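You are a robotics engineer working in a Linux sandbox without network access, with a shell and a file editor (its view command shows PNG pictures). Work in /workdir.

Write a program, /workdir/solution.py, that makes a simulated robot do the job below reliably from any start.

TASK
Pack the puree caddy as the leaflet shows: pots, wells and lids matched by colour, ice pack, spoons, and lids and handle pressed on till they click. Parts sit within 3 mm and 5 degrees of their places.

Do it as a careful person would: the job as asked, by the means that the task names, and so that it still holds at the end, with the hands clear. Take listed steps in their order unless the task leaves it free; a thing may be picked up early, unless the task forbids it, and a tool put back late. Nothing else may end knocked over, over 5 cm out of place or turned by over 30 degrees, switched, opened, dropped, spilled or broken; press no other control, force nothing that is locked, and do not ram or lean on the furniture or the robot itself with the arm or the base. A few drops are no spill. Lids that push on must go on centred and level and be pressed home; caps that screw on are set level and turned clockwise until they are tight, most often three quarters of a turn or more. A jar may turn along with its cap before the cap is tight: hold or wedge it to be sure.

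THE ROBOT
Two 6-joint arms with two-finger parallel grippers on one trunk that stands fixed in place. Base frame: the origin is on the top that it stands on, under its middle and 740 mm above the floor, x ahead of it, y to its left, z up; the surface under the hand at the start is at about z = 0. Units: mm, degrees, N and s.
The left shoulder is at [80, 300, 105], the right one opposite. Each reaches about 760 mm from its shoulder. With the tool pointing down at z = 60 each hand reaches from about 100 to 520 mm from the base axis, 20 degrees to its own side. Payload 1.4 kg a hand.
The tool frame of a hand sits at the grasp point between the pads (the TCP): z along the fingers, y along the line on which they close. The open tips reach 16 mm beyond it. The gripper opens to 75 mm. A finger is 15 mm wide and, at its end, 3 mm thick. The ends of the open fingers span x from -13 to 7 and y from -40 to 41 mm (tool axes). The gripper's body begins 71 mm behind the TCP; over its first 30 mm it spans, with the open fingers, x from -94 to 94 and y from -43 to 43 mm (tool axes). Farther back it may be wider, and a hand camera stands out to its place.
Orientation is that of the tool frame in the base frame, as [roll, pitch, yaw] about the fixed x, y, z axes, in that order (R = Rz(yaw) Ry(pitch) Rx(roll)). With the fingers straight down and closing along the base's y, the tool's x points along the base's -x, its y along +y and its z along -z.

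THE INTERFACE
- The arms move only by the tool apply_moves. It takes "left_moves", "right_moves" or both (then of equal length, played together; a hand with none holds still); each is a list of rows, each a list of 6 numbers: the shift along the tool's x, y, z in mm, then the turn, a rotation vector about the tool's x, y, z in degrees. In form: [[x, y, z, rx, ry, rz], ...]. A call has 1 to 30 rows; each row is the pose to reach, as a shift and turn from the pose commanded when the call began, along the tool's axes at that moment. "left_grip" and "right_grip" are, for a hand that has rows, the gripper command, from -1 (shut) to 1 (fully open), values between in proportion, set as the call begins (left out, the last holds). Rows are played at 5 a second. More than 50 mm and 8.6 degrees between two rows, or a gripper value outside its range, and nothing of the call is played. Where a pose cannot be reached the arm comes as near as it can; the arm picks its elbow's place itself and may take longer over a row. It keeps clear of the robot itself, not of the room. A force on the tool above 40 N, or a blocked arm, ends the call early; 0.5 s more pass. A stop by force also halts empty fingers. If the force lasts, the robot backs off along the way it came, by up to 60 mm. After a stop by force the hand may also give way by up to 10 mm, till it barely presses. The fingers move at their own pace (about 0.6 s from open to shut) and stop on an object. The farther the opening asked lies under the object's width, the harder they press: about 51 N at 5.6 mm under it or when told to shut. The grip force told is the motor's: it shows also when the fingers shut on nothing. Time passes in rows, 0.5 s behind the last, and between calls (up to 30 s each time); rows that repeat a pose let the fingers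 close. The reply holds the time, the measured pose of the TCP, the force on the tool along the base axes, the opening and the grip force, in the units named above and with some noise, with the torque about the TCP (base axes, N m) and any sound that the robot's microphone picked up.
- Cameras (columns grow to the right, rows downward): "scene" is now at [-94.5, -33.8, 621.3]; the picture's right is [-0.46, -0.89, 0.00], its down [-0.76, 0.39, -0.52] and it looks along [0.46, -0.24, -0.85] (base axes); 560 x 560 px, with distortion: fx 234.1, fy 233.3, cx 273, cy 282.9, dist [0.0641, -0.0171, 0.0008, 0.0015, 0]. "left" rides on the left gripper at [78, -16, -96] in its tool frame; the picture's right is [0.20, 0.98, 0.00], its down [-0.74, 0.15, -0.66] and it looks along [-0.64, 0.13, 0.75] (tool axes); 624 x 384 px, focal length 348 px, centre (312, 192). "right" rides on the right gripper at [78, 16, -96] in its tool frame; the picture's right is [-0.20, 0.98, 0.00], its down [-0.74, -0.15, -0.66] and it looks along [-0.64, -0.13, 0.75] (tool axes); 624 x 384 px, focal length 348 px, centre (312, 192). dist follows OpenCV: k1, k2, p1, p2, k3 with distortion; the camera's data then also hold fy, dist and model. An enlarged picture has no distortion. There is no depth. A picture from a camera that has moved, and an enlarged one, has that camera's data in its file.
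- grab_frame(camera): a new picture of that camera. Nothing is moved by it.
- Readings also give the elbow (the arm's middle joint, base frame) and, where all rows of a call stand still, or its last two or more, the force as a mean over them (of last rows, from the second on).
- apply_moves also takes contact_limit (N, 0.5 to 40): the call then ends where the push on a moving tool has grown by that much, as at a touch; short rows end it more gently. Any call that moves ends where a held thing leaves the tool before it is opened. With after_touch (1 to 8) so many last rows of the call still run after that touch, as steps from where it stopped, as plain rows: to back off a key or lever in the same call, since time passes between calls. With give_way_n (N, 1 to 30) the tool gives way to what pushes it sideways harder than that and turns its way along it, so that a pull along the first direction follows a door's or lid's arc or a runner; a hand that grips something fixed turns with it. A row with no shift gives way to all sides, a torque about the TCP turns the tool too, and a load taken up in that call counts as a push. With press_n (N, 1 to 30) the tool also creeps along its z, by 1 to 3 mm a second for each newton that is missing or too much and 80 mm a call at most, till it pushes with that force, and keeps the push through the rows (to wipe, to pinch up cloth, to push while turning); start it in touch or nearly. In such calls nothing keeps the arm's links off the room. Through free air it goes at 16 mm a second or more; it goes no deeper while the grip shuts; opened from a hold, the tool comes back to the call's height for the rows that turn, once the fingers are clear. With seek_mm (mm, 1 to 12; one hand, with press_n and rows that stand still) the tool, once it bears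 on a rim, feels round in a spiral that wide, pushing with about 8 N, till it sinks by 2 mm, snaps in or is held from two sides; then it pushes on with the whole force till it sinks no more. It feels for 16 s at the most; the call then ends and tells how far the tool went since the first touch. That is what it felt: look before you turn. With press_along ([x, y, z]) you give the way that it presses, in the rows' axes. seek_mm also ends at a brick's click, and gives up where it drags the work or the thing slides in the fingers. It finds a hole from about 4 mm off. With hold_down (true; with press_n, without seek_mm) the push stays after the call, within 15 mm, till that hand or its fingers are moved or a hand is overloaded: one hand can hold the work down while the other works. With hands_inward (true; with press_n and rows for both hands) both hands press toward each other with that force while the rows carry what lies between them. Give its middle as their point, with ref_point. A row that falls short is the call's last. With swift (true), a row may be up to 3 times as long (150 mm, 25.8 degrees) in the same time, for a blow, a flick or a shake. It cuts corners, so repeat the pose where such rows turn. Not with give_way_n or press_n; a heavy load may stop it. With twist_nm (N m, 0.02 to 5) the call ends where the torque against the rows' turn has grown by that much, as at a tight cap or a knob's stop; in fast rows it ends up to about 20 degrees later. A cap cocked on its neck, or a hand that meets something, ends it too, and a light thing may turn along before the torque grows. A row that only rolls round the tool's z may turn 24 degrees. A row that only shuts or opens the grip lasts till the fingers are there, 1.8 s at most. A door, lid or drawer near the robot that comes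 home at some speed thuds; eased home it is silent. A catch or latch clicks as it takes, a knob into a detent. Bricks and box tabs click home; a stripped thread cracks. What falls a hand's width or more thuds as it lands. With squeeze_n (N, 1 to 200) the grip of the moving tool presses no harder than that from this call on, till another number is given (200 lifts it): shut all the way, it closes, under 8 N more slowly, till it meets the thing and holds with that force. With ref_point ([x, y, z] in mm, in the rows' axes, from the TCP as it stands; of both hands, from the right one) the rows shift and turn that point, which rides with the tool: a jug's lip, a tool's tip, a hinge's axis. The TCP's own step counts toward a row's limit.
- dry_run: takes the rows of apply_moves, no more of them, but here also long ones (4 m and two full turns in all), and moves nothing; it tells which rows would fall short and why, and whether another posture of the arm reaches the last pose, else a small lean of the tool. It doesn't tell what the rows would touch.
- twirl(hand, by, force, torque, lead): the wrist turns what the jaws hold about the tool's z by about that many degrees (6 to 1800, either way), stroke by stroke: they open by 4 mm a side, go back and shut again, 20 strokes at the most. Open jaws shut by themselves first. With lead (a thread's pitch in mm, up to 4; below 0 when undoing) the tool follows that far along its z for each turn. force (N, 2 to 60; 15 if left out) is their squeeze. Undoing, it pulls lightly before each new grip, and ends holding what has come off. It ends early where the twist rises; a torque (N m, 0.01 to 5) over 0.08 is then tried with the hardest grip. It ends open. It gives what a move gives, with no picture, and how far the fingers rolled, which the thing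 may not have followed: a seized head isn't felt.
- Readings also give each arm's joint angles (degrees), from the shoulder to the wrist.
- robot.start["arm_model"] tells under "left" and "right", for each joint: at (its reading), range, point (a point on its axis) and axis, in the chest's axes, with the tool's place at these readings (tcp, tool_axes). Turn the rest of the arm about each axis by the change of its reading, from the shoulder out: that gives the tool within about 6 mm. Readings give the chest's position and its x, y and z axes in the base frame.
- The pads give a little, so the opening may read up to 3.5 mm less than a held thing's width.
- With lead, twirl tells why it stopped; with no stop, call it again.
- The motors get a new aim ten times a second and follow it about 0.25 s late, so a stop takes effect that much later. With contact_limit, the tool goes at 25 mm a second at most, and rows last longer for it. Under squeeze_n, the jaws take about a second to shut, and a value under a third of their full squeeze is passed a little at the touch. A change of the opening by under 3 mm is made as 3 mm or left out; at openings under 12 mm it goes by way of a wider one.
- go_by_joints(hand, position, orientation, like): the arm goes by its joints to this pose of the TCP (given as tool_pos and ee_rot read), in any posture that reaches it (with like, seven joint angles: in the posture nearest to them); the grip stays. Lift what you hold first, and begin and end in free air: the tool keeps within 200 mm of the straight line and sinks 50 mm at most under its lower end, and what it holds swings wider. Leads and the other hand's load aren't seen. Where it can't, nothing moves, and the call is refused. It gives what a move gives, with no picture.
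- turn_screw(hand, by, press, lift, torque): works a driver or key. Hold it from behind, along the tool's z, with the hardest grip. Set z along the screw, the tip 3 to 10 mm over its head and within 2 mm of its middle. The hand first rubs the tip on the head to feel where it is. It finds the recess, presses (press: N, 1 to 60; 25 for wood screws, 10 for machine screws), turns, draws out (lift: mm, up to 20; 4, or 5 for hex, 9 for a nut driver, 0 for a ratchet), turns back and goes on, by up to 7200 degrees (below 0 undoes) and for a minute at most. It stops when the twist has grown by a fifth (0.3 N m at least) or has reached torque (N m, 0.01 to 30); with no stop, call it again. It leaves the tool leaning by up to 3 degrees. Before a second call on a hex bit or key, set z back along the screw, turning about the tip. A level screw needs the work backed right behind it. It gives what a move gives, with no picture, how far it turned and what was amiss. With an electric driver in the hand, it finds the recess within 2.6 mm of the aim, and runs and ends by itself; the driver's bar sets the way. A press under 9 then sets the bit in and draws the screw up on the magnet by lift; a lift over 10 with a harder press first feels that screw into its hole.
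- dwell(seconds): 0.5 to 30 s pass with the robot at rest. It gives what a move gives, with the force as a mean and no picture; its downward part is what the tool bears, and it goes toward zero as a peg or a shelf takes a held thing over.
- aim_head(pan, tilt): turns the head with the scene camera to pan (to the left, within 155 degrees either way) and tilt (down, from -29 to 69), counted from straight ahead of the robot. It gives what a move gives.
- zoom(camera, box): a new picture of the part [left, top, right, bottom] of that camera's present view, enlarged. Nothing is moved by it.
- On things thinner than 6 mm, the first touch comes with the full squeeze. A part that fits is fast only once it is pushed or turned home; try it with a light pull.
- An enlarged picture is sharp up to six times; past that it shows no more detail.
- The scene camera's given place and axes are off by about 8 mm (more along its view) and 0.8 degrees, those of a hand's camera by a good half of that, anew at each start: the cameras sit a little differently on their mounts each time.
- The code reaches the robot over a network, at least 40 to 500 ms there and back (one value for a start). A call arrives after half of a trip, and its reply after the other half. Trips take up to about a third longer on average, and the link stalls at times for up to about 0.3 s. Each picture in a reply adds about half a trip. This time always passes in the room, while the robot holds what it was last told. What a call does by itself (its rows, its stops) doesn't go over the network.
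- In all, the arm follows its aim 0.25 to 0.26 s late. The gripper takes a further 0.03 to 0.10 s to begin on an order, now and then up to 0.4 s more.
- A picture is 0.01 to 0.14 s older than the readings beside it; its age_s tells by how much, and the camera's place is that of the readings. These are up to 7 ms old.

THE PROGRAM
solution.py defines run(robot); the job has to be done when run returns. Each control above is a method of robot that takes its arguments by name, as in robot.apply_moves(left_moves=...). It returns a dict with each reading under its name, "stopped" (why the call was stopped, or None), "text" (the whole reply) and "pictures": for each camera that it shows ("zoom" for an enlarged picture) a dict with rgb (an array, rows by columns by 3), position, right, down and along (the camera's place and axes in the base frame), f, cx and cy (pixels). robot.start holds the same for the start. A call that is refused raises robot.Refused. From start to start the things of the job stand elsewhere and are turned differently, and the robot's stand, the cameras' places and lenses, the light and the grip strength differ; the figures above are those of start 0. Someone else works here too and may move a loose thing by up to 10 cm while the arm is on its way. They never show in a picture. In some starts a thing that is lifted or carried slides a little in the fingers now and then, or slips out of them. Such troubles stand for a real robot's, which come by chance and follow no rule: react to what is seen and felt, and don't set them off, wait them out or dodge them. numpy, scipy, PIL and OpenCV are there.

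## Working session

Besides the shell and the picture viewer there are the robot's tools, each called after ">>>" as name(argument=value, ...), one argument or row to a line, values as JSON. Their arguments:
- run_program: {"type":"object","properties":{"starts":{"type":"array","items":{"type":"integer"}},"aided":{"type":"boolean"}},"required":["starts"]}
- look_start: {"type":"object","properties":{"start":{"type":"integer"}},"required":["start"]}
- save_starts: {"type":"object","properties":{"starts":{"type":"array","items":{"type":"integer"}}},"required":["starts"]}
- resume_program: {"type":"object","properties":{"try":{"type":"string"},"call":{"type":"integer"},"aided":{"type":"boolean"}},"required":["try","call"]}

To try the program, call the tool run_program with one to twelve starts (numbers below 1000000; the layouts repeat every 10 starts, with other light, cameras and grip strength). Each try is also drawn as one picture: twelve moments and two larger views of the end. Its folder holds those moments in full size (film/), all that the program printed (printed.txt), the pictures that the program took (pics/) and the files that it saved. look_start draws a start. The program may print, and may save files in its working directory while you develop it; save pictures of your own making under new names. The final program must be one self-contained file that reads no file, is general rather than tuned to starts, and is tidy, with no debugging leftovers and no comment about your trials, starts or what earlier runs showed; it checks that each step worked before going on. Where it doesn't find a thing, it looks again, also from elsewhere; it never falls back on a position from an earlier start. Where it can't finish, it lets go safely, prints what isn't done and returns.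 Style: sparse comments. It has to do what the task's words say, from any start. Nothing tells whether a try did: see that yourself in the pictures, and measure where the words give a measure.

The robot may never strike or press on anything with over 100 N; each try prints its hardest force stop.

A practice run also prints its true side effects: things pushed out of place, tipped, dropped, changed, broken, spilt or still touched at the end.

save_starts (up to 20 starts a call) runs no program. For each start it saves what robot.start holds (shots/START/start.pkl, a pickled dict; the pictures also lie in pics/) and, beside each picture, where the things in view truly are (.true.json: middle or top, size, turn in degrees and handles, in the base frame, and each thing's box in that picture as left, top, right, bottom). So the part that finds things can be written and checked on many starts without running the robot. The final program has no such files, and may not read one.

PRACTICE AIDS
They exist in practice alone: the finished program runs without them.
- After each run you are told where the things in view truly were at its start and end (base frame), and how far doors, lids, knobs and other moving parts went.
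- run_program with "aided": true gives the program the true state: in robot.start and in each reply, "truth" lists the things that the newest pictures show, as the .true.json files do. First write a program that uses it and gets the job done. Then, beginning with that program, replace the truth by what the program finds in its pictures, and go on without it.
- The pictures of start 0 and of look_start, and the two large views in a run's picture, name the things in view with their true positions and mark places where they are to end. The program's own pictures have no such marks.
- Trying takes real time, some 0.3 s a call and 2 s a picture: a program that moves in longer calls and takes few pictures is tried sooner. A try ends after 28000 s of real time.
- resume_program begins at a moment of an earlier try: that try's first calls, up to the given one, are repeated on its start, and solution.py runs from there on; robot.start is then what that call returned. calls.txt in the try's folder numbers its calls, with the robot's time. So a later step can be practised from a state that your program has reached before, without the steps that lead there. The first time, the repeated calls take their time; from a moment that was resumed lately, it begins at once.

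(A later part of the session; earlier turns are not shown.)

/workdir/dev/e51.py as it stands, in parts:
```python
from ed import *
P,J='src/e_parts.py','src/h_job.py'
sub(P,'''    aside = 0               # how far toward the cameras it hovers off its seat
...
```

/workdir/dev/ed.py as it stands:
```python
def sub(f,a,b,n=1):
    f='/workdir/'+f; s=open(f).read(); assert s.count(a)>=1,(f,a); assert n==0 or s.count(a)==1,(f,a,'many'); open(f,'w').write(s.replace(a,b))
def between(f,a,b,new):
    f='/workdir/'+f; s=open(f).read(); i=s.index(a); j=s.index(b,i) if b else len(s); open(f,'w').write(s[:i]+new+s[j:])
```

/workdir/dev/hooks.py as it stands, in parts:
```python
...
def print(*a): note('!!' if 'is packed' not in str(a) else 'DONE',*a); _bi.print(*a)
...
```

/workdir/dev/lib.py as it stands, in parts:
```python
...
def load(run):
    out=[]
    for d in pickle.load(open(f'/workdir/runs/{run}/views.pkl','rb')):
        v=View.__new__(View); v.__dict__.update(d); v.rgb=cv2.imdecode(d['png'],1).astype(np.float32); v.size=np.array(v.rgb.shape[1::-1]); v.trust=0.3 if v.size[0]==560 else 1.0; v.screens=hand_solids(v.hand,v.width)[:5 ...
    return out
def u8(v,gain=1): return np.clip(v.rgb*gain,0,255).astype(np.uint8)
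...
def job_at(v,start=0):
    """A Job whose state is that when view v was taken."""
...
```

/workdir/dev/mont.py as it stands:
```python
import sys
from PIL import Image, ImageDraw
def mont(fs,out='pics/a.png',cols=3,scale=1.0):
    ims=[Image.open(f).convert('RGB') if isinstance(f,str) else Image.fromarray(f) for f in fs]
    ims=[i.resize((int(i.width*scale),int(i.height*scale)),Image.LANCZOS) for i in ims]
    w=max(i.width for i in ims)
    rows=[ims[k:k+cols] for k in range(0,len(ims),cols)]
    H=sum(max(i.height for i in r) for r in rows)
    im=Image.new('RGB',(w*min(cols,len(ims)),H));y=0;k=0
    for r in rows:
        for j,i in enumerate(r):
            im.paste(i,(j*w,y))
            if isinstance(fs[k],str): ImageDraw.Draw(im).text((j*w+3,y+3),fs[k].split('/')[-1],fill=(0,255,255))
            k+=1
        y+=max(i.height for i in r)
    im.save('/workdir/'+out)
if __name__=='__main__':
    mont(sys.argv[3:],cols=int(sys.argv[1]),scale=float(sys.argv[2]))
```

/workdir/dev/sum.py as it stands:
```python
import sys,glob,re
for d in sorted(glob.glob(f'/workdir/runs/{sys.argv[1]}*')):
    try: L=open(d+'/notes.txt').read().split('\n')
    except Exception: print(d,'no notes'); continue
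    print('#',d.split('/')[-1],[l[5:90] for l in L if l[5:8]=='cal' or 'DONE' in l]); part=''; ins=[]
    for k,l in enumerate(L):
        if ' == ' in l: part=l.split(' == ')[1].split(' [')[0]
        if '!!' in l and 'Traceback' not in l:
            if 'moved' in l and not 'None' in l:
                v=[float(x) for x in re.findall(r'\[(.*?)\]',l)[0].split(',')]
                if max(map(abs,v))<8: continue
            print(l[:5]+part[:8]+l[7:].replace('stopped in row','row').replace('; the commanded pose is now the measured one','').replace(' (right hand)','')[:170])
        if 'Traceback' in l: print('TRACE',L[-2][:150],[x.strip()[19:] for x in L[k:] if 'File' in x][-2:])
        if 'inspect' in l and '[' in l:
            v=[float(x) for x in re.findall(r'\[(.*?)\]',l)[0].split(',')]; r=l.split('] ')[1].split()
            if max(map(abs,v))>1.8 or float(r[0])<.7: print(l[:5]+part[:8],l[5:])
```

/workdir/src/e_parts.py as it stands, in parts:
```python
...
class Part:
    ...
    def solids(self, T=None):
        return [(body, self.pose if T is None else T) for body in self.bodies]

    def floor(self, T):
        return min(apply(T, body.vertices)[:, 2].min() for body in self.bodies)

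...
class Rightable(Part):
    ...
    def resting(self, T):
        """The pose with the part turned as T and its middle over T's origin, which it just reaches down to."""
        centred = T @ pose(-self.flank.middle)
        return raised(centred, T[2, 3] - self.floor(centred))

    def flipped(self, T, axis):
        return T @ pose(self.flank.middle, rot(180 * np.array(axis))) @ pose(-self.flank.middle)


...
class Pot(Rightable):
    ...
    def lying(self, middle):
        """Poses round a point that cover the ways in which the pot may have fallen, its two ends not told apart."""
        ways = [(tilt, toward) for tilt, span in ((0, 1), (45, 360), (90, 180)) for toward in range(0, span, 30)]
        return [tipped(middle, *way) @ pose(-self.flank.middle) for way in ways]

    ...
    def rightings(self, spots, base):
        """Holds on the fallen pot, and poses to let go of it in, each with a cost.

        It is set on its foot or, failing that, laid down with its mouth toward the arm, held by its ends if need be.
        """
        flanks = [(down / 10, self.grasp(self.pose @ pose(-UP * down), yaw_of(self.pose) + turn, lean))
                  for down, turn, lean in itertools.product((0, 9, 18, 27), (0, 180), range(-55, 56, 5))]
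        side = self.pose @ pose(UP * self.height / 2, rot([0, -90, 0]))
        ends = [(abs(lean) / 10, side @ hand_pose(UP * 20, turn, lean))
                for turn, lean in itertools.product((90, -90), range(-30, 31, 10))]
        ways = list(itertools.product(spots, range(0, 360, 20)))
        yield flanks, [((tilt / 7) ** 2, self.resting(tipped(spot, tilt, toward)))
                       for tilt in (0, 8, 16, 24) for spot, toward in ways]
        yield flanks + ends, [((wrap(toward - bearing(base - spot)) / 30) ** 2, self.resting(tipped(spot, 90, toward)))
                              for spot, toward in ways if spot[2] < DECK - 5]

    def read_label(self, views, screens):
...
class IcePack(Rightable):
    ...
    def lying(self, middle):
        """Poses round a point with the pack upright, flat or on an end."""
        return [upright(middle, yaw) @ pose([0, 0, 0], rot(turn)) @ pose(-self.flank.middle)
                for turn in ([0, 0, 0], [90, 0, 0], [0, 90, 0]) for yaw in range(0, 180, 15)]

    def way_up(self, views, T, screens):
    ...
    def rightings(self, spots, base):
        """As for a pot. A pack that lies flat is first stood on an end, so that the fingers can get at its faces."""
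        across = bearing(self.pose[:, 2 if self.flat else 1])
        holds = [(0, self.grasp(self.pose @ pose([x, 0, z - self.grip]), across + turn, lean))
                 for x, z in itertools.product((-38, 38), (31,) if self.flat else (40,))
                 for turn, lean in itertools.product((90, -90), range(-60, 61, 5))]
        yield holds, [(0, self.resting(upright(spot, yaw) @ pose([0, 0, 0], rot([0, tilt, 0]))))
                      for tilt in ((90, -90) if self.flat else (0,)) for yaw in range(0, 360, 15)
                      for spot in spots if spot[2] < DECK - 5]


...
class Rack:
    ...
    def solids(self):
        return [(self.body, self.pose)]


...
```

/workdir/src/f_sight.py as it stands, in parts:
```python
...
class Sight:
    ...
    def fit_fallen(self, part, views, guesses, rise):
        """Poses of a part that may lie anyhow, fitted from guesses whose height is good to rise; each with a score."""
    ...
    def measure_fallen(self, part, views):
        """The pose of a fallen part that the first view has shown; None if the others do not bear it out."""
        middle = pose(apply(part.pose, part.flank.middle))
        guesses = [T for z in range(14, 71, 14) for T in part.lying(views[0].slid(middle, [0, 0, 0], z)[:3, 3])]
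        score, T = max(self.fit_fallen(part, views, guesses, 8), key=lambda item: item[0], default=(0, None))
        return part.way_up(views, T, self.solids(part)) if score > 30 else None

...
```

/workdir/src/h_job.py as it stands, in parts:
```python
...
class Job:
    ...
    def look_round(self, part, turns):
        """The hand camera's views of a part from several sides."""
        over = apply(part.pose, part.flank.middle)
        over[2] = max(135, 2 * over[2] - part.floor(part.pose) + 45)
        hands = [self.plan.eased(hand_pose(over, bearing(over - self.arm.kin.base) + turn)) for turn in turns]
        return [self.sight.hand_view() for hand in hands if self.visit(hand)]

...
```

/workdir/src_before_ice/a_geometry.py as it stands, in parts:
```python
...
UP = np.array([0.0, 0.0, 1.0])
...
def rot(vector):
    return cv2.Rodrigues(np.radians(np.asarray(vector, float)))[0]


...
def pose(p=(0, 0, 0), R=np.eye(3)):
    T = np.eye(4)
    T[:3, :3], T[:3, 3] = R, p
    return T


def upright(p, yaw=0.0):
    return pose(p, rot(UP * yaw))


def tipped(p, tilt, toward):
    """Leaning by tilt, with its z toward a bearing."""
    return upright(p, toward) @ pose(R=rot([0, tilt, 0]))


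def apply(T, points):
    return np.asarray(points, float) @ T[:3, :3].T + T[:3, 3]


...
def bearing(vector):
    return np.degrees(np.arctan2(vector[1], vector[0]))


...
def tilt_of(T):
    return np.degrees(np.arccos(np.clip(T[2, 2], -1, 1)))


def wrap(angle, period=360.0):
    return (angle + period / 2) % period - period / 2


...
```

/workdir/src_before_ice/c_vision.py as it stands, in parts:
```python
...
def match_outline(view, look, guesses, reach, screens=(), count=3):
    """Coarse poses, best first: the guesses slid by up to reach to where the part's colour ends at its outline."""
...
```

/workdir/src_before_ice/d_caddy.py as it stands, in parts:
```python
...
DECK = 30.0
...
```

>>> run_program(
  starts=[0,1,2,4,5,8],
)

```text
start 0: the program ran to its end; ended at 779 s after 494 calls; force stops 0; side effects: none; picture: runs/048_start0/film.png
truly, at the start (base frame, mm): puree caddy middle [284.0, -241.0, 15.0], turned -91.0 degrees; carrot puree pot middle [318.0, 69.0, 39.0], turned -112.0 degrees; pea puree pot middle [238.0, -32.0, 39.0], turned -92.0 degrees; plum puree pot middle [323.0, -27.0, 39.0], turned -72.0 degrees; banana puree pot middle [233.0, 64.0, 39.0], turned -52.0 degrees; ice pack middle [420.0, 26.0, 35.0], turned -87.0 degrees; feeding spoon middle [395.0, -440.0, 71.0], turned -90.0 degrees; feeding spoon middle [395.0, -520.0, 71.0], turned -90.0 degrees; orange pot lid middle [240.0, -528.0, 15.0], turned -90.0 degrees; green pot lid middle [325.0, -432.0, 15.0], turned -90.0 degrees; purple pot lid middle [240.0, -432.0, 15.0], turned -90.0 degrees; yellow pot lid middle [325.0, -528.0, 15.0], turned -90.0 degrees; caddy handle middle [437.0, -480.0, 70.0], turned -90.0 degrees; right caddy parts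 board middle [325.0, -480.0, 17.0], turned -90.0 degrees; small laundry bin middle [305.0, -735.0, 38.0], turned -90.0 degrees; orange t-shirt middle [317.0, -742.0, 33.0], its own corners (two of the hem, then the upper outer ends) [[262.0, -773.0, 6.0], [273.0, -707.0, 6.0], [298.0, -658.0, 8.0], [345.0, -766.0, 5.0]], the middle of its top edge [317.0, -680.0, 31.0], 21% lying open
truly, at the end (base frame, mm): puree caddy middle [284.0, -241.0, 15.0], turned -91.0 degrees; carrot puree pot middle [334.0, -200.0, 31.0], turned -91.0 degrees; pea puree pot middle [333.0, -284.0, 31.0], turned -92.0 degrees; plum puree pot middle [235.0, -198.0, 31.0], turned -91.0 degrees; banana puree pot middle [234.0, -283.0, 31.0], turned -91.0 degrees; ice pack middle [284.0, -242.0, 37.0], turned -91.0 degrees; feeding spoon middle [395.0, -440.0, 71.0], turned -90.0 degrees; feeding spoon middle [395.0, -520.0, 71.0], turned -90.0 degrees; orange pot lid middle [334.0, -200.0, 55.0], turned -70.0 degrees; green pot lid middle [333.0, -284.0, 55.0], turned -90.0 degrees; purple pot lid middle [235.0, -198.0, 55.0], turned -10.0 degrees; yellow pot lid middle [234.0, -283.0, 55.0], turned -109.0 degrees; caddy handle middle [437.0, -480.0, 70.0], turned -90.0 degrees; right caddy parts board middle [325.0, -480.0, 17.0], turned -90.0 degrees; small laundry bin middle [305.0, -735.0, 38.0], turned -90.0 degrees; orange t-shirt middle [317.0, -742.0, 33.0], its own corners (two of the hem, then the upper outer ends) [[262.0, -773.0, 6.0], [273.0, -707.0, 6.0], [298.0, -658.0, 8.0], [345.0, -766.0, 5.0]], the middle of its top edge [317.0, -680.0, 31.0], 21% lying open
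Trying again: dropped for the test.
Trying again: the ice pack slipped out of the fingers.

start 1: the program ran to its end; ended at 763 s after 573 calls; force stops 0; side effects: none; picture: runs/048_start1/film.png
truly, at the start (base frame, mm): puree caddy middle [279.0, -237.0, 15.0], turned -95.0 degrees; carrot puree pot middle [330.0, 59.0, 39.0], turned -112.0 degrees; pea puree pot middle [250.0, -41.0, 39.0], turned -92.0 degrees; plum puree pot middle [335.0, -37.0, 39.0], turned -72.0 degrees; banana puree pot middle [245.0, 55.0, 39.0], turned -52.0 degrees; ice pack middle [432.0, 16.0, 35.0], turned -87.0 degrees; feeding spoon middle [395.0, -440.0, 71.0], turned -90.0 degrees; feeding spoon middle [395.0, -520.0, 71.0], turned -90.0 degrees; orange pot lid middle [240.0, -528.0, 15.0], turned -90.0 degrees; green pot lid middle [325.0, -432.0, 15.0], turned -90.0 degrees; purple pot lid middle [240.0, -432.0, 15.0], turned -90.0 degrees; yellow pot lid middle [325.0, -528.0, 15.0], turned -90.0 degrees; caddy handle middle [437.0, -480.0, 70.0], turned -90.0 degrees; right caddy parts board middle [325.0, -480.0, 17.0], turned -90.0 degrees; small laundry bin middle [305.0, -735.0, 38.0], turned -90.0 degrees; orange t-shirt middle [317.0, -742.0, 33.0], its own corners (two of the hem, then the upper outer ends) [[262.0, -773.0, 6.0], [273.0, -707.0, 6.0], [298.0, -658.0, 8.0], [345.0, -766.0, 5.0]], the middle of its top edge [317.0, -680.0, 31.0], 21% lying open
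truly, at the end (base frame, mm): puree caddy middle [279.0, -238.0, 15.0], turned -95.0 degrees; carrot puree pot middle [331.0, -199.0, 31.0], turned -94.0 degrees; pea puree pot middle [325.0, -284.0, 31.0], turned -94.0 degrees; plum puree pot middle [233.0, -192.0, 31.0], turned -94.0 degrees; banana puree pot middle [225.0, -275.0, 31.0], turned -94.0 degrees; ice pack middle [279.0, -238.0, 37.0], turned -94.0 degrees; feeding spoon middle [395.0, -440.0, 71.0], turned -90.0 degrees; feeding spoon middle [395.0, -520.0, 71.0], turned -90.0 degrees; orange pot lid middle [331.0, -199.0, 55.0], turned -70.0 degrees; green pot lid middle [325.0, -284.0, 55.0], turned -70.0 degrees; purple pot lid middle [233.0, -192.0, 55.0], turned -50.0 degrees; yellow pot lid middle [225.0, -275.0, 55.0], turned -109.0 degrees; caddy handle middle [437.0, -480.0, 70.0], turned -90.0 degrees; right caddy parts board middle [325.0, -480.0, 17.0], turned -90.0 degrees; small laundry bin middle [305.0, -735.0, 38.0], turned -90.0 degrees; orange t-shirt middle [317.0, -742.0, 33.0], its own corners (two of the hem, then the upper outer ends) [[262.0, -773.0, 6.0], [273.0, -707.0, 6.0], [298.0, -658.0, 8.0], [345.0, -766.0, 5.0]], the middle of its top edge [317.0, -680.0, 31.0], 21% lying open
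Trying again: dropped for the test.
Trying again: the ice pack was not found.

start 2: the program ran to its end; ended at 734 s after 537 calls; force stops 0; side effects: none; picture: runs/048_start2/film.png
truly, at the start (base frame, mm): puree caddy middle [288.0, -231.0, 15.0], turned -93.0 degrees; carrot puree pot middle [324.0, 58.0, 39.0], turned -115.0 degrees; pea puree pot middle [239.0, -38.0, 39.0], turned -95.0 degrees; plum puree pot middle [324.0, -38.0, 39.0], turned -75.0 degrees; banana puree pot middle [239.0, 58.0, 39.0], turned -55.0 degrees; ice pack middle [424.0, 10.0, 35.0], turned -90.0 degrees; feeding spoon middle [399.0, -448.0, 71.0], turned -95.0 degrees; feeding spoon middle [392.0, -528.0, 71.0], turned -95.0 degrees; orange pot lid middle [237.0, -522.0, 15.0], turned -95.0 degrees; green pot lid middle [330.0, -434.0, 15.0], turned -95.0 degrees; purple pot lid middle [245.0, -427.0, 15.0], turned -95.0 degrees; yellow pot lid middle [321.0, -530.0, 15.0], turned -95.0 degrees; caddy handle middle [437.0, -492.0, 70.0], turned -95.0 degrees; right caddy parts board middle [326.0, -482.0, 17.0], turned -95.0 degrees; small laundry bin middle [305.0, -735.0, 38.0], turned -90.0 degrees; orange t-shirt middle [317.0, -742.0, 33.0], its own corners (two of the hem, then the upper outer ends) [[262.0, -773.0, 6.0], [273.0, -707.0, 6.0], [298.0, -658.0, 8.0], [345.0, -766.0, 5.0]], the middle of its top edge [317.0, -680.0, 31.0], 21% lying open
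truly, at the end (base frame, mm): puree caddy middle [288.0, -231.0, 15.0], turned -93.0 degrees; carrot puree pot middle [340.0, -192.0, 31.0], turned -91.0 degrees; pea puree pot middle [336.0, -276.0, 31.0], turned -93.0 degrees; plum puree pot middle [240.0, -186.0, 31.0], turned -94.0 degrees; banana puree pot middle [236.0, -271.0, 31.0], turned -93.0 degrees; ice pack middle [288.0, -232.0, 37.0], turned -93.0 degrees; feeding spoon middle [399.0, -448.0, 71.0], turned -95.0 degrees; feeding spoon middle [392.0, -528.0, 71.0], turned -95.0 degrees; orange pot lid middle [340.0, -192.0, 55.0], turned -54.0 degrees; green pot lid middle [336.0, -276.0, 55.0], turned -75.0 degrees; purple pot lid middle [240.0, -186.0, 55.0], turned -15.0 degrees; yellow pot lid middle [236.0, -271.0, 55.0], turned -115.0 degrees; caddy handle middle [437.0, -492.0, 70.0], turned -95.0 degrees; right caddy parts board middle [326.0, -482.0, 17.0], turned -95.0 degrees; small laundry bin middle [305.0, -735.0, 38.0], turned -90.0 degrees; orange t-shirt middle [317.0, -742.0, 33.0], its own corners (two of the hem, then the upper outer ends) [[262.0, -773.0, 6.0], [273.0, -707.0, 6.0], [298.0, -658.0, 8.0], [345.0, -766.0, 5.0]], the middle of its top edge [317.0, -680.0, 31.0], 21% lying open
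Trying again: dropped for the test.

start 4: the program ran to its end; ended at 987 s after 606 calls; force stops 0; side effects: none; picture: runs/048_start4/film.png
truly, at the start (base frame, mm): puree caddy middle [262.0, -242.0, 15.0], turned -89.0 degrees; carrot puree pot middle [315.0, 65.0, 39.0], turned -109.0 degrees; pea puree pot middle [240.0, -39.0, 39.0], turned -89.0 degrees; plum puree pot middle [325.0, -31.0, 39.0], turned -69.0 degrees; banana puree pot middle [230.0, 56.0, 39.0], turned -49.0 degrees; ice pack middle [419.0, 27.0, 35.0], turned -84.0 degrees; feeding spoon middle [392.0, -442.0, 71.0], turned -89.0 degrees; feeding spoon middle [393.0, -522.0, 71.0], turned -89.0 degrees; orange pot lid middle [238.0, -532.0, 15.0], turned -89.0 degrees; green pot lid middle [322.0, -435.0, 15.0], turned -89.0 degrees; purple pot lid middle [237.0, -436.0, 15.0], turned -89.0 degrees; yellow pot lid middle [323.0, -531.0, 15.0], turned -89.0 degrees; caddy handle middle [435.0, -481.0, 70.0], turned -89.0 degrees; right caddy parts board middle [323.0, -483.0, 17.0], turned -89.0 degrees; small laundry bin middle [305.0, -735.0, 38.0], turned -90.0 degrees; orange t-shirt middle [317.0, -742.0, 33.0], its own corners (two of the hem, then the upper outer ends) [[262.0, -773.0, 6.0], [273.0, -707.0, 6.0], [298.0, -658.0, 8.0], [345.0, -766.0, 5.0]], the middle of its top edge [317.0, -680.0, 31.0], 21% lying open
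truly, at the end (base frame, mm): puree caddy middle [262.0, -243.0, 15.0], turned -89.0 degrees; carrot puree pot middle [311.0, -201.0, 31.0], turned -90.0 degrees; pea puree pot middle [311.0, -284.0, 31.0], turned -89.0 degrees; plum puree pot middle [211.0, -201.0, 31.0], turned -90.0 degrees; banana puree pot middle [213.0, -284.0, 31.0], turned -89.0 degrees; ice pack middle [316.0, 79.0, 69.0], turned -85.0 degrees; feeding spoon middle [392.0, -442.0, 71.0], turned -89.0 degrees; feeding spoon middle [393.0, -522.0, 71.0], turned -89.0 degrees; orange pot lid middle [311.0, -201.0, 55.0], turned -49.0 degrees; green pot lid middle [311.0, -284.0, 55.0], turned -69.0 degrees; purple pot lid middle [211.0, -201.0, 55.0], turned -29.0 degrees; yellow pot lid middle [213.0, -284.0, 55.0], turned -109.0 degrees; caddy handle middle [435.0, -481.0, 70.0], turned -89.0 degrees; right caddy parts board middle [323.0, -483.0, 17.0], turned -89.0 degrees; small laundry bin middle [305.0, -735.0, 38.0], turned -90.0 degrees; orange t-shirt middle [317.0, -742.0, 33.0], its own corners (two of the hem, then the upper outer ends) [[262.0, -773.0, 6.0], [273.0, -707.0, 6.0], [298.0, -658.0, 8.0], [345.0, -766.0, 5.0]], the middle of its top edge [317.0, -680.0, 31.0], 21% lying open
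Trying again: dropped for the test.
Trying again: there is no room to stand the ice pack up.
Trying again: there is no room to stand the ice pack up.
Trying again: there is no room to stand the ice pack up.
Trying again: there is no room to stand the ice pack up.
Trying again: there is no room to stand the ice pack up.
Trying again: there is no room to stand the ice pack up.

start 5: the program ran to its end; ended at 658 s after 426 calls; force stops 0; side effects: none; picture: runs/048_start5/film.png
truly, at the start (base frame, mm): puree caddy middle [284.0, -240.0, 15.0], turned -93.0 degrees; carrot puree pot middle [329.0, 63.0, 39.0], turned -112.0 degrees; pea puree pot middle [249.0, -37.0, 39.0], turned -92.0 degrees; plum puree pot middle [333.0, -33.0, 39.0], turned -72.0 degrees; banana puree pot middle [244.0, 59.0, 39.0], turned -52.0 degrees; ice pack middle [431.0, 20.0, 35.0], turned -87.0 degrees; feeding spoon middle [397.0, -448.0, 71.0], turned -89.0 degrees; feeding spoon middle [398.0, -528.0, 71.0], turned -89.0 degrees; orange pot lid middle [244.0, -539.0, 15.0], turned -89.0 degrees; green pot lid middle [327.0, -442.0, 15.0], turned -89.0 degrees; purple pot lid middle [242.0, -443.0, 15.0], turned -89.0 degrees; yellow pot lid middle [329.0, -537.0, 15.0], turned -89.0 degrees; caddy handle middle [440.0, -487.0, 70.0], turned -89.0 degrees; right caddy parts board middle [328.0, -490.0, 17.0], turned -89.0 degrees; small laundry bin middle [305.0, -735.0, 38.0], turned -90.0 degrees; orange t-shirt middle [317.0, -742.0, 33.0], its own corners (two of the hem, then the upper outer ends) [[262.0, -773.0, 6.0], [273.0, -707.0, 6.0], [298.0, -658.0, 8.0], [345.0, -766.0, 5.0]], the middle of its top edge [317.0, -680.0, 31.0], 21%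 lying open
truly, at the end (base frame, mm): puree caddy middle [284.0, -240.0, 15.0], turned -93.0 degrees; carrot puree pot middle [335.0, -200.0, 31.0], turned -93.0 degrees; pea puree pot middle [332.0, -284.0, 31.0], turned -93.0 degrees; plum puree pot middle [236.0, -196.0, 31.0], turned -95.0 degrees; banana puree pot middle [232.0, -280.0, 31.0], turned -93.0 degrees; ice pack middle [284.0, -241.0, 37.0], turned -93.0 degrees; feeding spoon middle [397.0, -448.0, 71.0], turned -89.0 degrees; feeding spoon middle [398.0, -528.0, 71.0], turned -89.0 degrees; orange pot lid middle [335.0, -200.0, 55.0], turned -70.0 degrees; green pot lid middle [332.0, -284.0, 55.0], turned -69.0 degrees; purple pot lid middle [236.0, -196.0, 55.0], turned -8.0 degrees; yellow pot lid middle [232.0, -280.0, 55.0], turned -106.0 degrees; caddy handle middle [440.0, -487.0, 70.0], turned -89.0 degrees; right caddy parts board middle [328.0, -490.0, 17.0], turned -89.0 degrees; small laundry bin middle [305.0, -735.0, 38.0], turned -90.0 degrees; orange t-shirt middle [317.0, -742.0, 33.0], its own corners (two of the hem, then the upper outer ends) [[262.0, -773.0, 6.0], [273.0, -707.0, 6.0], [298.0, -658.0, 8.0], [345.0, -766.0, 5.0]], the middle of its top edge [317.0, -680.0, 31.0], 21% lying open
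Trying again: dropped for the test.

start 8: the program ran to its end; ended at 552 s after 453 calls; force stops 0; side effects: none; picture: runs/048_start8/film.png
truly, at the start (base frame, mm): puree caddy middle [288.0, -237.0, 15.0], turned -95.0 degrees; carrot puree pot middle [331.0, 65.0, 39.0], turned -121.0 degrees; pea puree pot middle [237.0, -22.0, 39.0], turned -101.0 degrees; plum puree pot middle [321.0, -31.0, 39.0], turned -81.0 degrees; banana puree pot middle [246.0, 73.0, 39.0], turned -61.0 degrees; ice pack middle [426.0, 7.0, 35.0], turned -96.0 degrees; feeding spoon middle [395.0, -440.0, 71.0], turned -90.0 degrees; feeding spoon middle [395.0, -520.0, 71.0], turned -90.0 degrees; orange pot lid middle [240.0, -528.0, 15.0], turned -90.0 degrees; green pot lid middle [325.0, -432.0, 15.0], turned -90.0 degrees; purple pot lid middle [240.0, -432.0, 15.0], turned -90.0 degrees; yellow pot lid middle [325.0, -528.0, 15.0], turned -90.0 degrees; caddy handle middle [437.0, -480.0, 70.0], turned -90.0 degrees; right caddy parts board middle [325.0, -480.0, 17.0], turned -90.0 degrees; small laundry bin middle [305.0, -735.0, 38.0], turned -90.0 degrees; orange t-shirt middle [317.0, -742.0, 33.0], its own corners (two of the hem, then the upper outer ends) [[262.0, -773.0, 6.0], [273.0, -707.0, 6.0], [298.0, -658.0, 8.0], [345.0, -766.0, 5.0]], the middle of its top edge [317.0, -680.0, 31.0], 21% lying open
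truly, at the end (base frame, mm): puree caddy middle [288.0, -237.0, 15.0], turned -95.0 degrees; carrot puree pot middle [342.0, -201.0, 31.0], turned -94.0 degrees; pea puree pot middle [335.0, -283.0, 31.0], turned -96.0 degrees; plum puree pot middle [241.0, -192.0, 31.0], turned -95.0 degrees; banana puree pot middle [234.0, -274.0, 31.0], turned -96.0 degrees; ice pack middle [288.0, -237.0, 37.0], turned -95.0 degrees; feeding spoon middle [395.0, -440.0, 71.0], turned -90.0 degrees; feeding spoon middle [395.0, -520.0, 71.0], turned -90.0 degrees; orange pot lid middle [342.0, -201.0, 55.0], turned -70.0 degrees; green pot lid middle [335.0, -283.0, 55.0], turned -90.0 degrees; purple pot lid middle [241.0, -192.0, 55.0], turned -30.0 degrees; yellow pot lid middle [234.0, -274.0, 55.0], turned -110.0 degrees; caddy handle middle [437.0, -480.0, 70.0], turned -90.0 degrees; right caddy parts board middle [325.0, -480.0, 17.0], turned -90.0 degrees; small laundry bin middle [305.0, -735.0, 38.0], turned -90.0 degrees; orange t-shirt middle [317.0, -742.0, 33.0], its own corners (two of the hem, then the upper outer ends) [[262.0, -773.0, 6.0], [273.0, -707.0, 6.0], [298.0, -658.0, 8.0], [345.0, -766.0, 5.0]], the middle of its top edge [317.0, -680.0, 31.0], 21% lying open
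Trying again: dropped for the test.
```

```bash
cd /workdir; python3 dev/sum.py 048 | grep -v measure_held | grep -E '^#|ice pack|TRACE' | cut -c1-220
```

```text
# 048_start0 ['cal [278.6,-243.2,30.] -91.44 16 [-1.5,3.7]', 'DONE']
 572 ice pack DROP [294.,-195.2,116.9,-12.9,-28.2,95.9]
 574 ice pack Trying again: dropped for the test.
 586 ice pack spot [303.,-208.,35.,2.] [283.,-174.,35.,89.] [273.,-235.,35.,91.]
 608 ice pack fallen 4 [284.9,-198.2,59.2,1.,9.1,0.,-0.,1.]
 663 ice pack STOP row 5: the held thing left the tool [274.6,-243.7,123.6] [0.5,-0.2,-0.7] 0.00
 664 ice pack Trying again: the ice pack slipped out of the fingers.
 676 ice pack spot [307.,-227.,35.,1.] [287.,-196.,35.,89.] [281.,-250.,35.,91.]
 698 ice pack fallen 4 [289.3,-221.,59.7,0.8,12.9,0.,-0.,1.]
# 048_start1 ['cal [285.8,-240.1,30.] -94.99 16 [3.5,-1.4]', 'DONE']
 430 ice pack DROP [336.6,-134.4,125.3,-5.5,-24.8,93.7]
 433 ice pack Trying again: dropped for the test.
 443 ice pack spot [368.,-120.,35.,97.] [372.,-153.,36.,87.]
 461 ice pack fallen 4 None
 479 ice pack fallen 4 None
 489 ice pack spot [371.,-120.,35.,97.]
 503 ice pack fallen 4 None
 514 ice pack spot [370.,-119.,35.,102.]
 531 ice pack fallen 4 None
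 567 ice pack Trying again: the ice pack was not found.
 572 ice pack SHORT move [' row 2 (row 2: joint 4 at its end (1 is at the shoulder); short by 6.0 mm and 0.0 degrees)'] [238.9,-499.,165.4,0.,-0.6,-19.8]
 576 ice pack spot [371.,-125.,35.,100.] [365.,-161.,35.,85.]
 594 ice pack fallen 4 None
 613 ice pack fallen 4 None
 623 ice pack spot [372.,-127.,36.,96.] [363.,-163.,35.,88.]
 640 ice pack fallen 4 [348.,-119.6,61.7,37.9,85.3,0.6,-0.1,0.8]
 640 ice pack righting [346.8,-86.7,49.1,0.,5.,90.2] [340.1,55.3,12.9] 0.00 -150.00 [369.3,72.4,53.8,-3.2,-32.8,28.6]
 692 ice pack fallen 4 [341.8,53.3,46.5,0.5,-107.6,-0.,-0.,1.]
# 048_start2 ['cal [279.2,-234.2,30.] -93.44 16 [1.9,-14.]', 'DONE']
 483 ice pack DROP [326.,-209.7,120.2,15.2,-24.2,85.9]
 486 ice pack Trying again: dropped for the test.
 488 ice pack SHORT move [' row 2 (row 2: joint 4 at its end (1 is at the shoulder); short by 7.0 mm and 0.0 degrees)'] [330.,-215.,133.4,15.3,-24.7,85.8]
 497 ice pack spot [357.,-222.,35.,4.] [334.,-193.,35.,94.] [317.,-257.,35.,92.]
 514 ice pack fallen 4 [323.9,-216.5,70.4,90.,4.,0.,-1.,0.]
 514 ice pack righting [327.1,-258.3,79.4,0.,-25.,94.] [346.,69.3,68.2] 90.00 30.00 [323.6,46.1,110.2,0.,64.9,-60.]
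 566 ice pack SHORT steer [] [323.,45.4,110.3,-0.3,65.7,-60.]
 585 ice pack fallen 4 [320.3,56.2,68.4,90.7,-150.2,1.,0.,-0.]
 585 ice pack righting [308.2,49.2,106.3,-0.,-45.,29.8] [319.4,53.9,13.2] 0.00 -75.00 [329.2,17.2,57.5,0.,45.7,-74.9]
 641 ice pack SHORT grip [" row 1 (row 1: the arm can't take that pose from this posture; short by 0.0 mm and 3.0 degrees)"] [329.7,17.8,56.5,0.3,47.,-74.6]
 643 ice pack SHORT move [] [342.8,-18.7,89.2,0.4,46.5,-74.8]
 656 ice pack fallen 4 [319.3,56.8,44.1,0.1,-106.7,-0.,0.,1.]
# 048_start4 ['cal [261.3,-241.6,30.] -89.50 16 [-14.8,-8.]', 'DONE']
 505 ice pack DROP [345.2,-107.7,127.6,9.8,-25.5,93.6]
 507 ice pack Trying again: dropped for the test.
 519 ice pack spot [365.,-98.,35.,91.] [381.,-68.,35.,97.]
 539 ice pack fallen 4 [376.4,-97.2,19.7,88.3,18.5,-0.1,-1.,0.]
 539 ice pack righting [365.2,-63.6,29.,-0.,15.,108.5] [284.9,65.6,67.2] 90.00 0.00 [316.,61.7,103.7,0.3,-66.4,91.5]
 593 ice pack SHORT steer [] [315.,63.3,104.5,-0.3,-66.7,92.3]
 616 ice pack fallen 4 [315.6,72.2,68.9,89.8,1.5,-1.,0.,0.]
 616 ice pack Trying again: there is no room to stand the ice pack up.
 636 ice pack spot [339.,79.,36.,93.] [295.,68.,34.,91.]
 658 ice pack fallen 4 [315.1,72.,67.2,90.3,1.4,-1.,-0.,-0.]
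 658 ice pack Trying again: there is no room to stand the ice pack up.
 679 ice pack spot [312.,7.,32.,93.]
 700 ice pack fallen 4 [317.6,6.8,23.3,90.2,3.1,0.,1.,-0.]
 700 ice pack righting [320.1,-35.1,32.3,-0.,-25.,93.1] [309.3,-56.1,67.] 90.00 60.00 [317.,-24.8,109.,0.,65.,150.2]
 751 ice pack SHORT steer [] [317.4,-24.4,108.2,0.,65.4,150.3]
 756 ice pack SHORT move [] [274.,-3.2,121.3,-16.5,58.9,139.1]
 774 ice pack fallen 4 [327.5,-27.6,67.6,89.9,60.2,-1.,0.,0.]
 774 ice pack Trying again: there is no room to stand the ice pack up.
 794 ice pack spot [354.,-25.,35.,92.]
 815 ice pack fallen 4 [327.9,-28.,67.6,90.,60.1,-1.,-0.,-0.]
 815 ice pack Trying again: there is no room to stand the ice pack up.
 835 ice pack spot [350.,-52.,35.,91.]
 855 ice pack fallen 4 [323.9,-53.1,68.5,90.5,79.3,-1.,0.,-0.]
 855 ice pack Trying again: there is no room to stand the ice pack up.
 867 ice pack SHORT move [' row 2 (row 2: joint 4 at its end (1 is at the shoulder); short by 4.0 mm and 0.0 degrees)'] [350.8,-52.1,152.7,-2.9,-2.,100.1]
 876 ice pack spot [255.,-41.,33.,90.]
 897 ice pack fallen 4 [258.6,-40.6,25.3,89.8,78.4,-0.,-1.,0.]
 897 ice pack righting [222.5,-32.9,36.8,-0.,30.,168.4] [284.9,65.6,67.2] 90.00 0.00 [316.,54.4,104.2,0.,-59.6,90.2]
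 970 ice pack fallen 4 [315.5,79.8,68.1,90.1,2.5,-1.,0.,-0.]
 970 ice pack Trying again: there is no room to stand the ice pack up.
 981 ice pack FAILED the ice pack could not be packed
# 048_start5 ['cal [275.5,-236.8,30.] -92.51 16 [-0.4,5.3]', 'DONE']
 527 ice pack DROP [408.4,-32.5,115.7,14.8,-30.8,89.]
 530 ice pack Trying again: dropped for the test.
 533 ice pack SHORT move [' row 2 (row 2: joint 4 at its end (1 is at the shoulder); short by 5.0 mm and 0.0 degrees)'] [414.8,-39.1,130.1,13.9,-31.2,88.8]
 542 ice pack spot [406.,-16.,38.,1.] [430.,-43.,35.,90.]
 566 ice pack fallen 4 [399.6,-16.,43.5,0.5,25.6,0.,-0.,1.]
# 048_start8 ['cal [306.9,-238.3,30.] -94.77 16 [7.7,-6.2]', 'DONE']
 447 ice pack DROP [361.7,-87.3,123.,-14.7,-25.7,85.9]
 449 ice pack Trying again: dropped for the test.
 459 ice pack spot [392.,-89.,36.,99.] [388.,-58.,36.,3.]
 476 ice pack fallen 4 [375.9,-85.3,54.,10.3,83.9,0.2,-0.,1.]
```

```bash
cd /workdir/dev; cat > t_ice3.py <<'E'
from lib import *
import time
vs=load('048_start1')
k=[i for i,v in enumerate(vs) if 433<v.t<462]; print([(i,vs[i].tag,int(vs[i].t),vs[i].size[0]) for i in k])
v=vs[k[-1]]; j=job_at(v,1); s=j.sight; p=j.P['ice pack']; p.last_held=vs[k[0]-1].poses['ice pack']; p.sunk=0
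hands=[vs[i] for i in k if vs[i].size[0]!=560]
ws=[vs[i] for i in k if vs[i].size[0]==560]
w=ws[4]; w.screens=job_at(w,1).arm.solids()
mont([u8(x,1.1) for x in [w]+hands],cols=2)
E
python3 t_ice3.py; sed -n 1,224p ../src/c_vision.py | grep -n "^def \|^class \|    def "
```

```text
[(111, 'spot_fallen', 443, np.int64(560)), (112, 'spot_fallen', 443, np.int64(560)), (113, 'spot_fallen', 443, np.int64(560)), (114, 'spot_fallen', 443, np.int64(560)), (115, 'spot_fallen', 443, np.int64(560)), (116, 'spot_fallen', 443, np.int64(560)), (117, 'look_round', 455, np.int64(624)), (118, 'look_round', 458, np.int64(624)), (119, 'look_round', 461, np.int64(624))]
13:class View:
16:    def __init__(self, picture, fix=np.eye(4), mount=np.eye(4)):
25:    def scale(self, points):
29:    def project(self, points, T=None):
34:    def on_plane(self, pixel, z):
38:    def slid(self, T, point, z):
43:    def sample(self, pixels):
48:    def shows(self, points, screens=()):
64:    def colours(self, points, T=None):
67:    def likeness(self, colours, tint):
80:class Look:
83:    def __init__(self, pieces, mode="union"):
87:    def outline(self, view, T, spacing=2.0):
110:def edge_points(view, look, T, reach, screens):
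139:def fit_outline(views, look, T, spread, frame=None, reach=5.0, screens=()):
149:    def placed(x):
152:    def misses(x):
169:def match_outline(view, look, guesses, reach, screens=(), count=3):
195:def filled(views, look, T, screens):
206:def label_votes(view, T, screens):
```

View /workdir/pics/a.png

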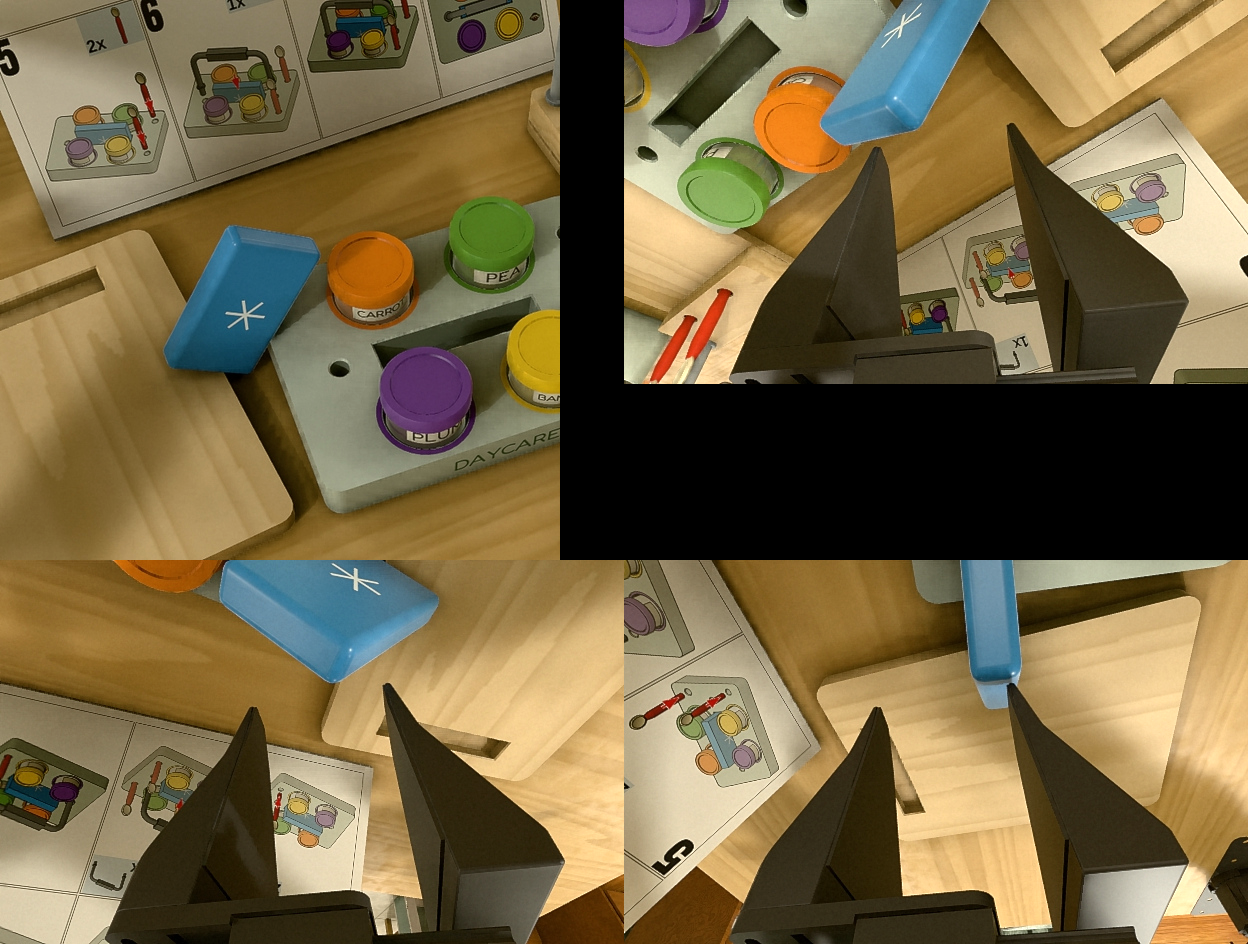

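```bash
cd /workdir/dev; PYTHONPATH=. python3 - <<'E'
from ed import *
sub('src/e_parts.py','''        """Poses round a point with the pack upright, flat or on an end."""
        return [upright(middle, yaw) @ pose([0, 0, 0], rot(turn)) @ pose(-self.flank.middle)
                for turn in ([0, 0, 0], [90, 0, 0], [0, 90, 0]) for yaw in range(0, 180, 15)]
''','''        """Poses round a point with the pack flat, upright, on an end or in between."""
        turns = [[90, 0, 0]] + [[0, tilt, 0] for tilt in (0, 90, 35, -35)]
        return [upright(middle, yaw) @ pose(R=rot(turn)) @ pose(-self.flank.middle)
                for turn in turns for yaw in range(0, 180, 15)]
''')
sub('src/e_parts.py','''        yield holds, [(0, self.resting(upright(spot, yaw) @ pose([0, 0, 0], rot([0, tilt, 0]))))
                      for tilt in ((90, -90) if self.flat else (0,)) for yaw in range(0, 360, 15)
                      for spot in spots if spot[2] < DECK - 5]
''','''        spots = [spot for spot in spots if spot[2] < DECK - 5]
        if not self.flat:
            yield holds, [(0, self.resting(upright(spot, yaw))) for spot in spots for yaw in range(0, 360, 15)]
        yield holds, self.sideways(spots, base, (0, 180))
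''')
sub('src/e_parts.py','''        yield flanks + ends, [((wrap(toward - bearing(base - spot)) / 30) ** 2, self.resting(tipped(spot, 90, toward)))
                              for spot, toward in ways if spot[2] < DECK - 5]
''','''        yield flanks + ends, self.sideways([spot for spot in spots if spot[2] < DECK - 5], base)
''')
sub('src/e_parts.py','''        ways = list(itertools.product(spots, range(0, 360, 20)))
        yield flanks, [((tilt / 7) ** 2, self.resting(tipped(spot, tilt, toward)))
                       for tilt in (0, 8, 16, 24) for spot, toward in ways]
''','''        yield flanks, [((tilt / 7) ** 2, self.resting(tipped(spot, tilt, toward)))
                       for tilt in (0, 8, 16, 24) for spot in spots for toward in range(0, 360, 20)]
''')
sub('src/e_parts.py','''    def flipped(self, T, axis):''','''    def sideways(self, spots, base, rolls=(0,)):
        """Poses on its side, each with a cost; from those with its top toward the arm it is easiest to stand up."""
        return [((wrap(toward - bearing(base - spot)) / 30) ** 2,
                 self.resting(tipped(spot, 90, toward) @ upright([0, 0, 0], roll)))
                for spot, toward, roll in itertools.product(spots, range(0, 360, 20), rolls)]

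    def flipped(self, T, axis):''')
sub('src/h_job.py','''        over = apply(part.pose, part.flank.middle)
        over[2] = max(135, 2 * over[2] - part.floor(part.pose) + 45)
''','''        over = apply(part.pose, part.flank.middle) + UP * (63 + part.bodies[0].radius)
''')
E
cat >> t_ice3.py <<'E'
t=time.time()
place=(370,-150,35); g=match_outline(w,p.flank,p.lying(place),125,s.solids(p),4); f=sorted(s.fit_fallen(p,[w],g,4),key=lambda x:-x[0])
print(time.time()-t,[(round(a),apply(T,p.flank.middle).round(),round(tilt_of(T))) for a,T in f]); p.pose=f[0][1]
views=[w]+hands
p.pose=s.measure_fallen(p,views); print(time.time()-t,p.pose,apply(p.pose,p.flank.middle))
E
python3 t_ice3.py; python3 t_ice.py; sed -n 105,205p ../src/c_vision.py
```

```text
[(111, 'spot_fallen', 443, np.int64(560)), (112, 'spot_fallen', 443, np.int64(560)), (113, 'spot_fallen', 443, np.int64(560)), (114, 'spot_fallen', 443, np.int64(560)), (115, 'spot_fallen', 443, np.int64(560)), (116, 'spot_fallen', 443, np.int64(560)), (117, 'look_round', 455, np.int64(624)), (118, 'look_round', 458, np.int64(624)), (119, 'look_round', 461, np.int64(624))]
2.2072269916534424 [(111, array([ 369., -120.,   34.]), 98), (72, array([ 373., -153.,   35.]), 34), (62, array([ 376., -114.,   35.]), 35), (43, array([ 371., -115.,   35.]), 98)]
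15.993579864501953 [[   0.03    1.      0.08  340.17]
 [  -0.59   -0.05    0.81 -139.06]
 [   0.81   -0.08    0.58   44.95]
 [   0.      0.      0.      1.  ]] [ 342.74 -114.25   62.93]
[(117, 'survey', 449, np.int64(560)), (118, 'survey', 449, np.int64(560)), (119, 'survey', 449, np.int64(560)), (120, 'survey', 449, np.int64(624)), (121, 'check_round', 453, np.int64(624)), (122, 'check_round', 453, np.int64(560)), (123, 'pick', 461, np.int64(624))]
1.9208366870880127 [(315, array([434., -21.,  29.]), 91), (236, array([427., -23.,  35.]), 7), (229, array([427., -22.,  35.]), 7), (79, array([427., -20.,  35.]), 29)]
17.746312618255615 [[  0.09   0.01  -1.   468.14]
 [ -1.     0.    -0.09 -18.53]
 [  0.     1.     0.01  23.27]
 [  0.     0.     0.     1.  ]] [437.52 -21.32  23.65]
19.337366819381714 hand [441.08 -63.16  32.03  -0.   -25.    95.2 ] rest [341. -33.  69.] 90.0 -3.434948822922041 there [333.68 -29.18 111.01  -0.    64.82 150.69] held [-34.35 -31.    25.68]
20.18613338470459 hand [334.25 -44.68 107.     0.   -45.    60.  ] rest [351.    63.    44.75] 0.0 165.0 there [314.29  72.84  58.24  -0.    45.   165.  ] held [-4.41  0.   58.15]
            if self.pieces[k][1] and keep.any():
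                normals = planes[i][keep] @ T[:3, :3].T @ view.T[:3, :2]
                yield points[keep] + eye, normals / norm(normals, axis=1, keepdims=True), self.pieces[k][1]


def edge_points(view, look, T, reach, screens):
    """Visible points of the outline, their normals and the pixels where an edge of the right colour shows."""
    found = [np.zeros((0, 8))]
    for points, normals, tint in look.outline(view, T):
        world = apply(T, points)
        pixels = view.project(world)
        keep = view.shows(world, screens)
        if not keep.any():
            continue
        points, normals, pixels = points[keep], normals[keep], pixels[keep]
        step = max(view.scale(world.mean(0)) * 0.2, 0.5)
        half = int(reach * view.scale(world.mean(0)) / step) + 7
        line = pixels[:, None] + normals[:, None] * (np.arange(-half, half + 1) * step)[:, None]
        along = (normals[:, ::-1] * [1, -1])[:, None] * step
        c = np.mean([view.sample(line + k * along) for k in (-3, -1.5, 0, 1.5, 3)], axis=0)
        alike = view.likeness(gaussian_filter1d(c, 1.2, axis=1), tint)
        slope = np.nan_to_num(norm(gaussian_filter1d(c / view.white, 1.3, axis=1, order=1), axis=2))[:, 4:-4]
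        drop = np.clip(alike[:, :-8] - alike[:, 8:], 0, 1) + (0.3 * alike[:, :-8] if tint == "grey" else 0)
        score = drop * np.sqrt(slope)
        score[:, 1:-1] *= (slope[:, 1:-1] >= slope[:, :-2]) & (slope[:, 1:-1] > slope[:, 2:])
        rows, j = np.arange(len(c)), score[:, 1:-1].argmax(1) + 1
        a, b, d = (slope[rows, j + k] for k in (-1, 0, 1))
        offset = (j + 4 - half + 0.5 * (a - d) / np.minimum(a - 2 * b + d, -1e-9)) * step
        offset[(score[rows, j] < 0.015) | (drop[rows, j] < 0.12)] = np.nan
        found.append(np.c_[points, normals, pixels + normals * offset[:, None], view.scale(world[keep])])
    found = np.vstack(found)
    return found[:, :3], found[:, 3:5], found[:, 5:7], found[:, 7]


def fit_outline(views, look, T, spread, frame=None, reach=5.0, screens=()):
    """Moves a part onto its outline in the views, by nudges of the given spread in a frame's axes.

    Returns its pose, the share of the visible outline that was found there, and how long that is.
    """
    frame = pose(T[:3, 3]) if frame is None else frame
    free = np.flatnonzero(spread)
    basis = np.eye(6)[free] * np.array(spread, float)[free, None]
    local, x = inv(frame) @ T, np.zeros(len(free))

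    def placed(x):
        return frame @ pose((x @ basis)[:3], rot((x @ basis)[3:])) @ local

    def misses(x):
        P = placed(x)
        return np.concatenate([((v.project(apply(P, points)) - pixels) * normals).sum(1) / scale
                               for v, (points, normals, pixels, scale) in zip(views, edges)])

    for r in (reach, reach * 0.7, max(reach * 0.4, 1.5), 1.5):
        edges = [edge_points(v, look, placed(x), r, screens) for v in views]
        trust = np.concatenate([np.full(len(e[0]), v.trust) for v, e in zip(views, edges)])
        for soft in (r / 2, r / 3, r / 5, r / 5):
            miss = misses(x)
            J = np.nan_to_num(np.array([misses(x + 1e-3 * e) - miss for e in np.eye(len(x))]).T * 1e3)
            w = np.nan_to_num(trust / (1 + (miss / soft) ** 2) ** 2) / max(soft, 0.5) ** 2
            x = x - np.linalg.solve(J.T * w @ J + np.eye(len(x)), J.T * w @ np.nan_to_num(miss) + x)
    good = abs(misses(x)) < np.where(trust < 1, 1.2, 0.7)
    return placed(x), good.sum() / max(len(good), 1), 2.0 * good.sum()


def match_outline(view, look, guesses, reach, screens=(), count=3):
    """Coarse poses, best first: the guesses slid by up to reach to where the part's colour ends at its outline."""
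    alike = view.likeness(cv2.GaussianBlur(view.rgb, (0, 0), 1.5), look.pieces[0][1])
    cell = np.array([[x, y, 0] for x in np.arange(-24, 25, 4.0) for y in np.arange(-24, 25, 4.0)])
    tiles = 52 * np.arange(-np.ceil(reach / 52 - 0.5), np.ceil(reach / 52 - 0.5) + 1)
    found = []
    for guess, x, y in itertools.product(guesses, tiles, tiles):
        T = pose([x, y, 0]) @ guess
        if np.hypot(x, y) > reach + 36 or not view.shows(apply(T, look.middle) + cell[::12]).any():
            continue
        outline = np.vstack([np.zeros((0, 5))] + [np.hstack(piece[:2]) for piece in look.outline(view, T, 6.0)])
        points, normals = apply(T, outline[:, :3]), outline[:, 3:]
        shown = view.shows(points, screens)
        if shown.any():
            out = 3 * normals[shown] @ view.T[:3, :2].T
            uv = view.project(cell[:, None] + np.r_[points[shown] - out, points[shown] + out]).astype(np.float32)
            inner, outer = np.split(cv2.remap(alike, uv[..., 0], uv[..., 1], cv2.INTER_LINEAR), 2, axis=1)
            total = (inner - outer).clip(0, 0.6).sum(1)
            found.append((total.max() / (len(shown) + shown.sum()), pose(cell[total.argmax()]) @ T))
    best = []
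    for score, T in sorted(found, key=lambda item: -item[0]):
        if score > 0.02 and len(best) < count and all(norm(gap(T, other)) > 8 for other in best):
            best.append(T)
    return best


def filled(views, look, T, screens):
    """How much the inside of a part's outline has the part's colour, from 0 to 1."""
    alike = [[0]]
    for view, (vertices, tint) in itertools.product(views, look.pieces):
        points = apply(T, (vertices + vertices.mean(0)) / 2)
        points = points[view.shows(points, screens)]
        if tint and len(points):
            alike += list(view.likeness(view.colours(points[None]), tint))
    return np.concatenate(alike).mean()
```

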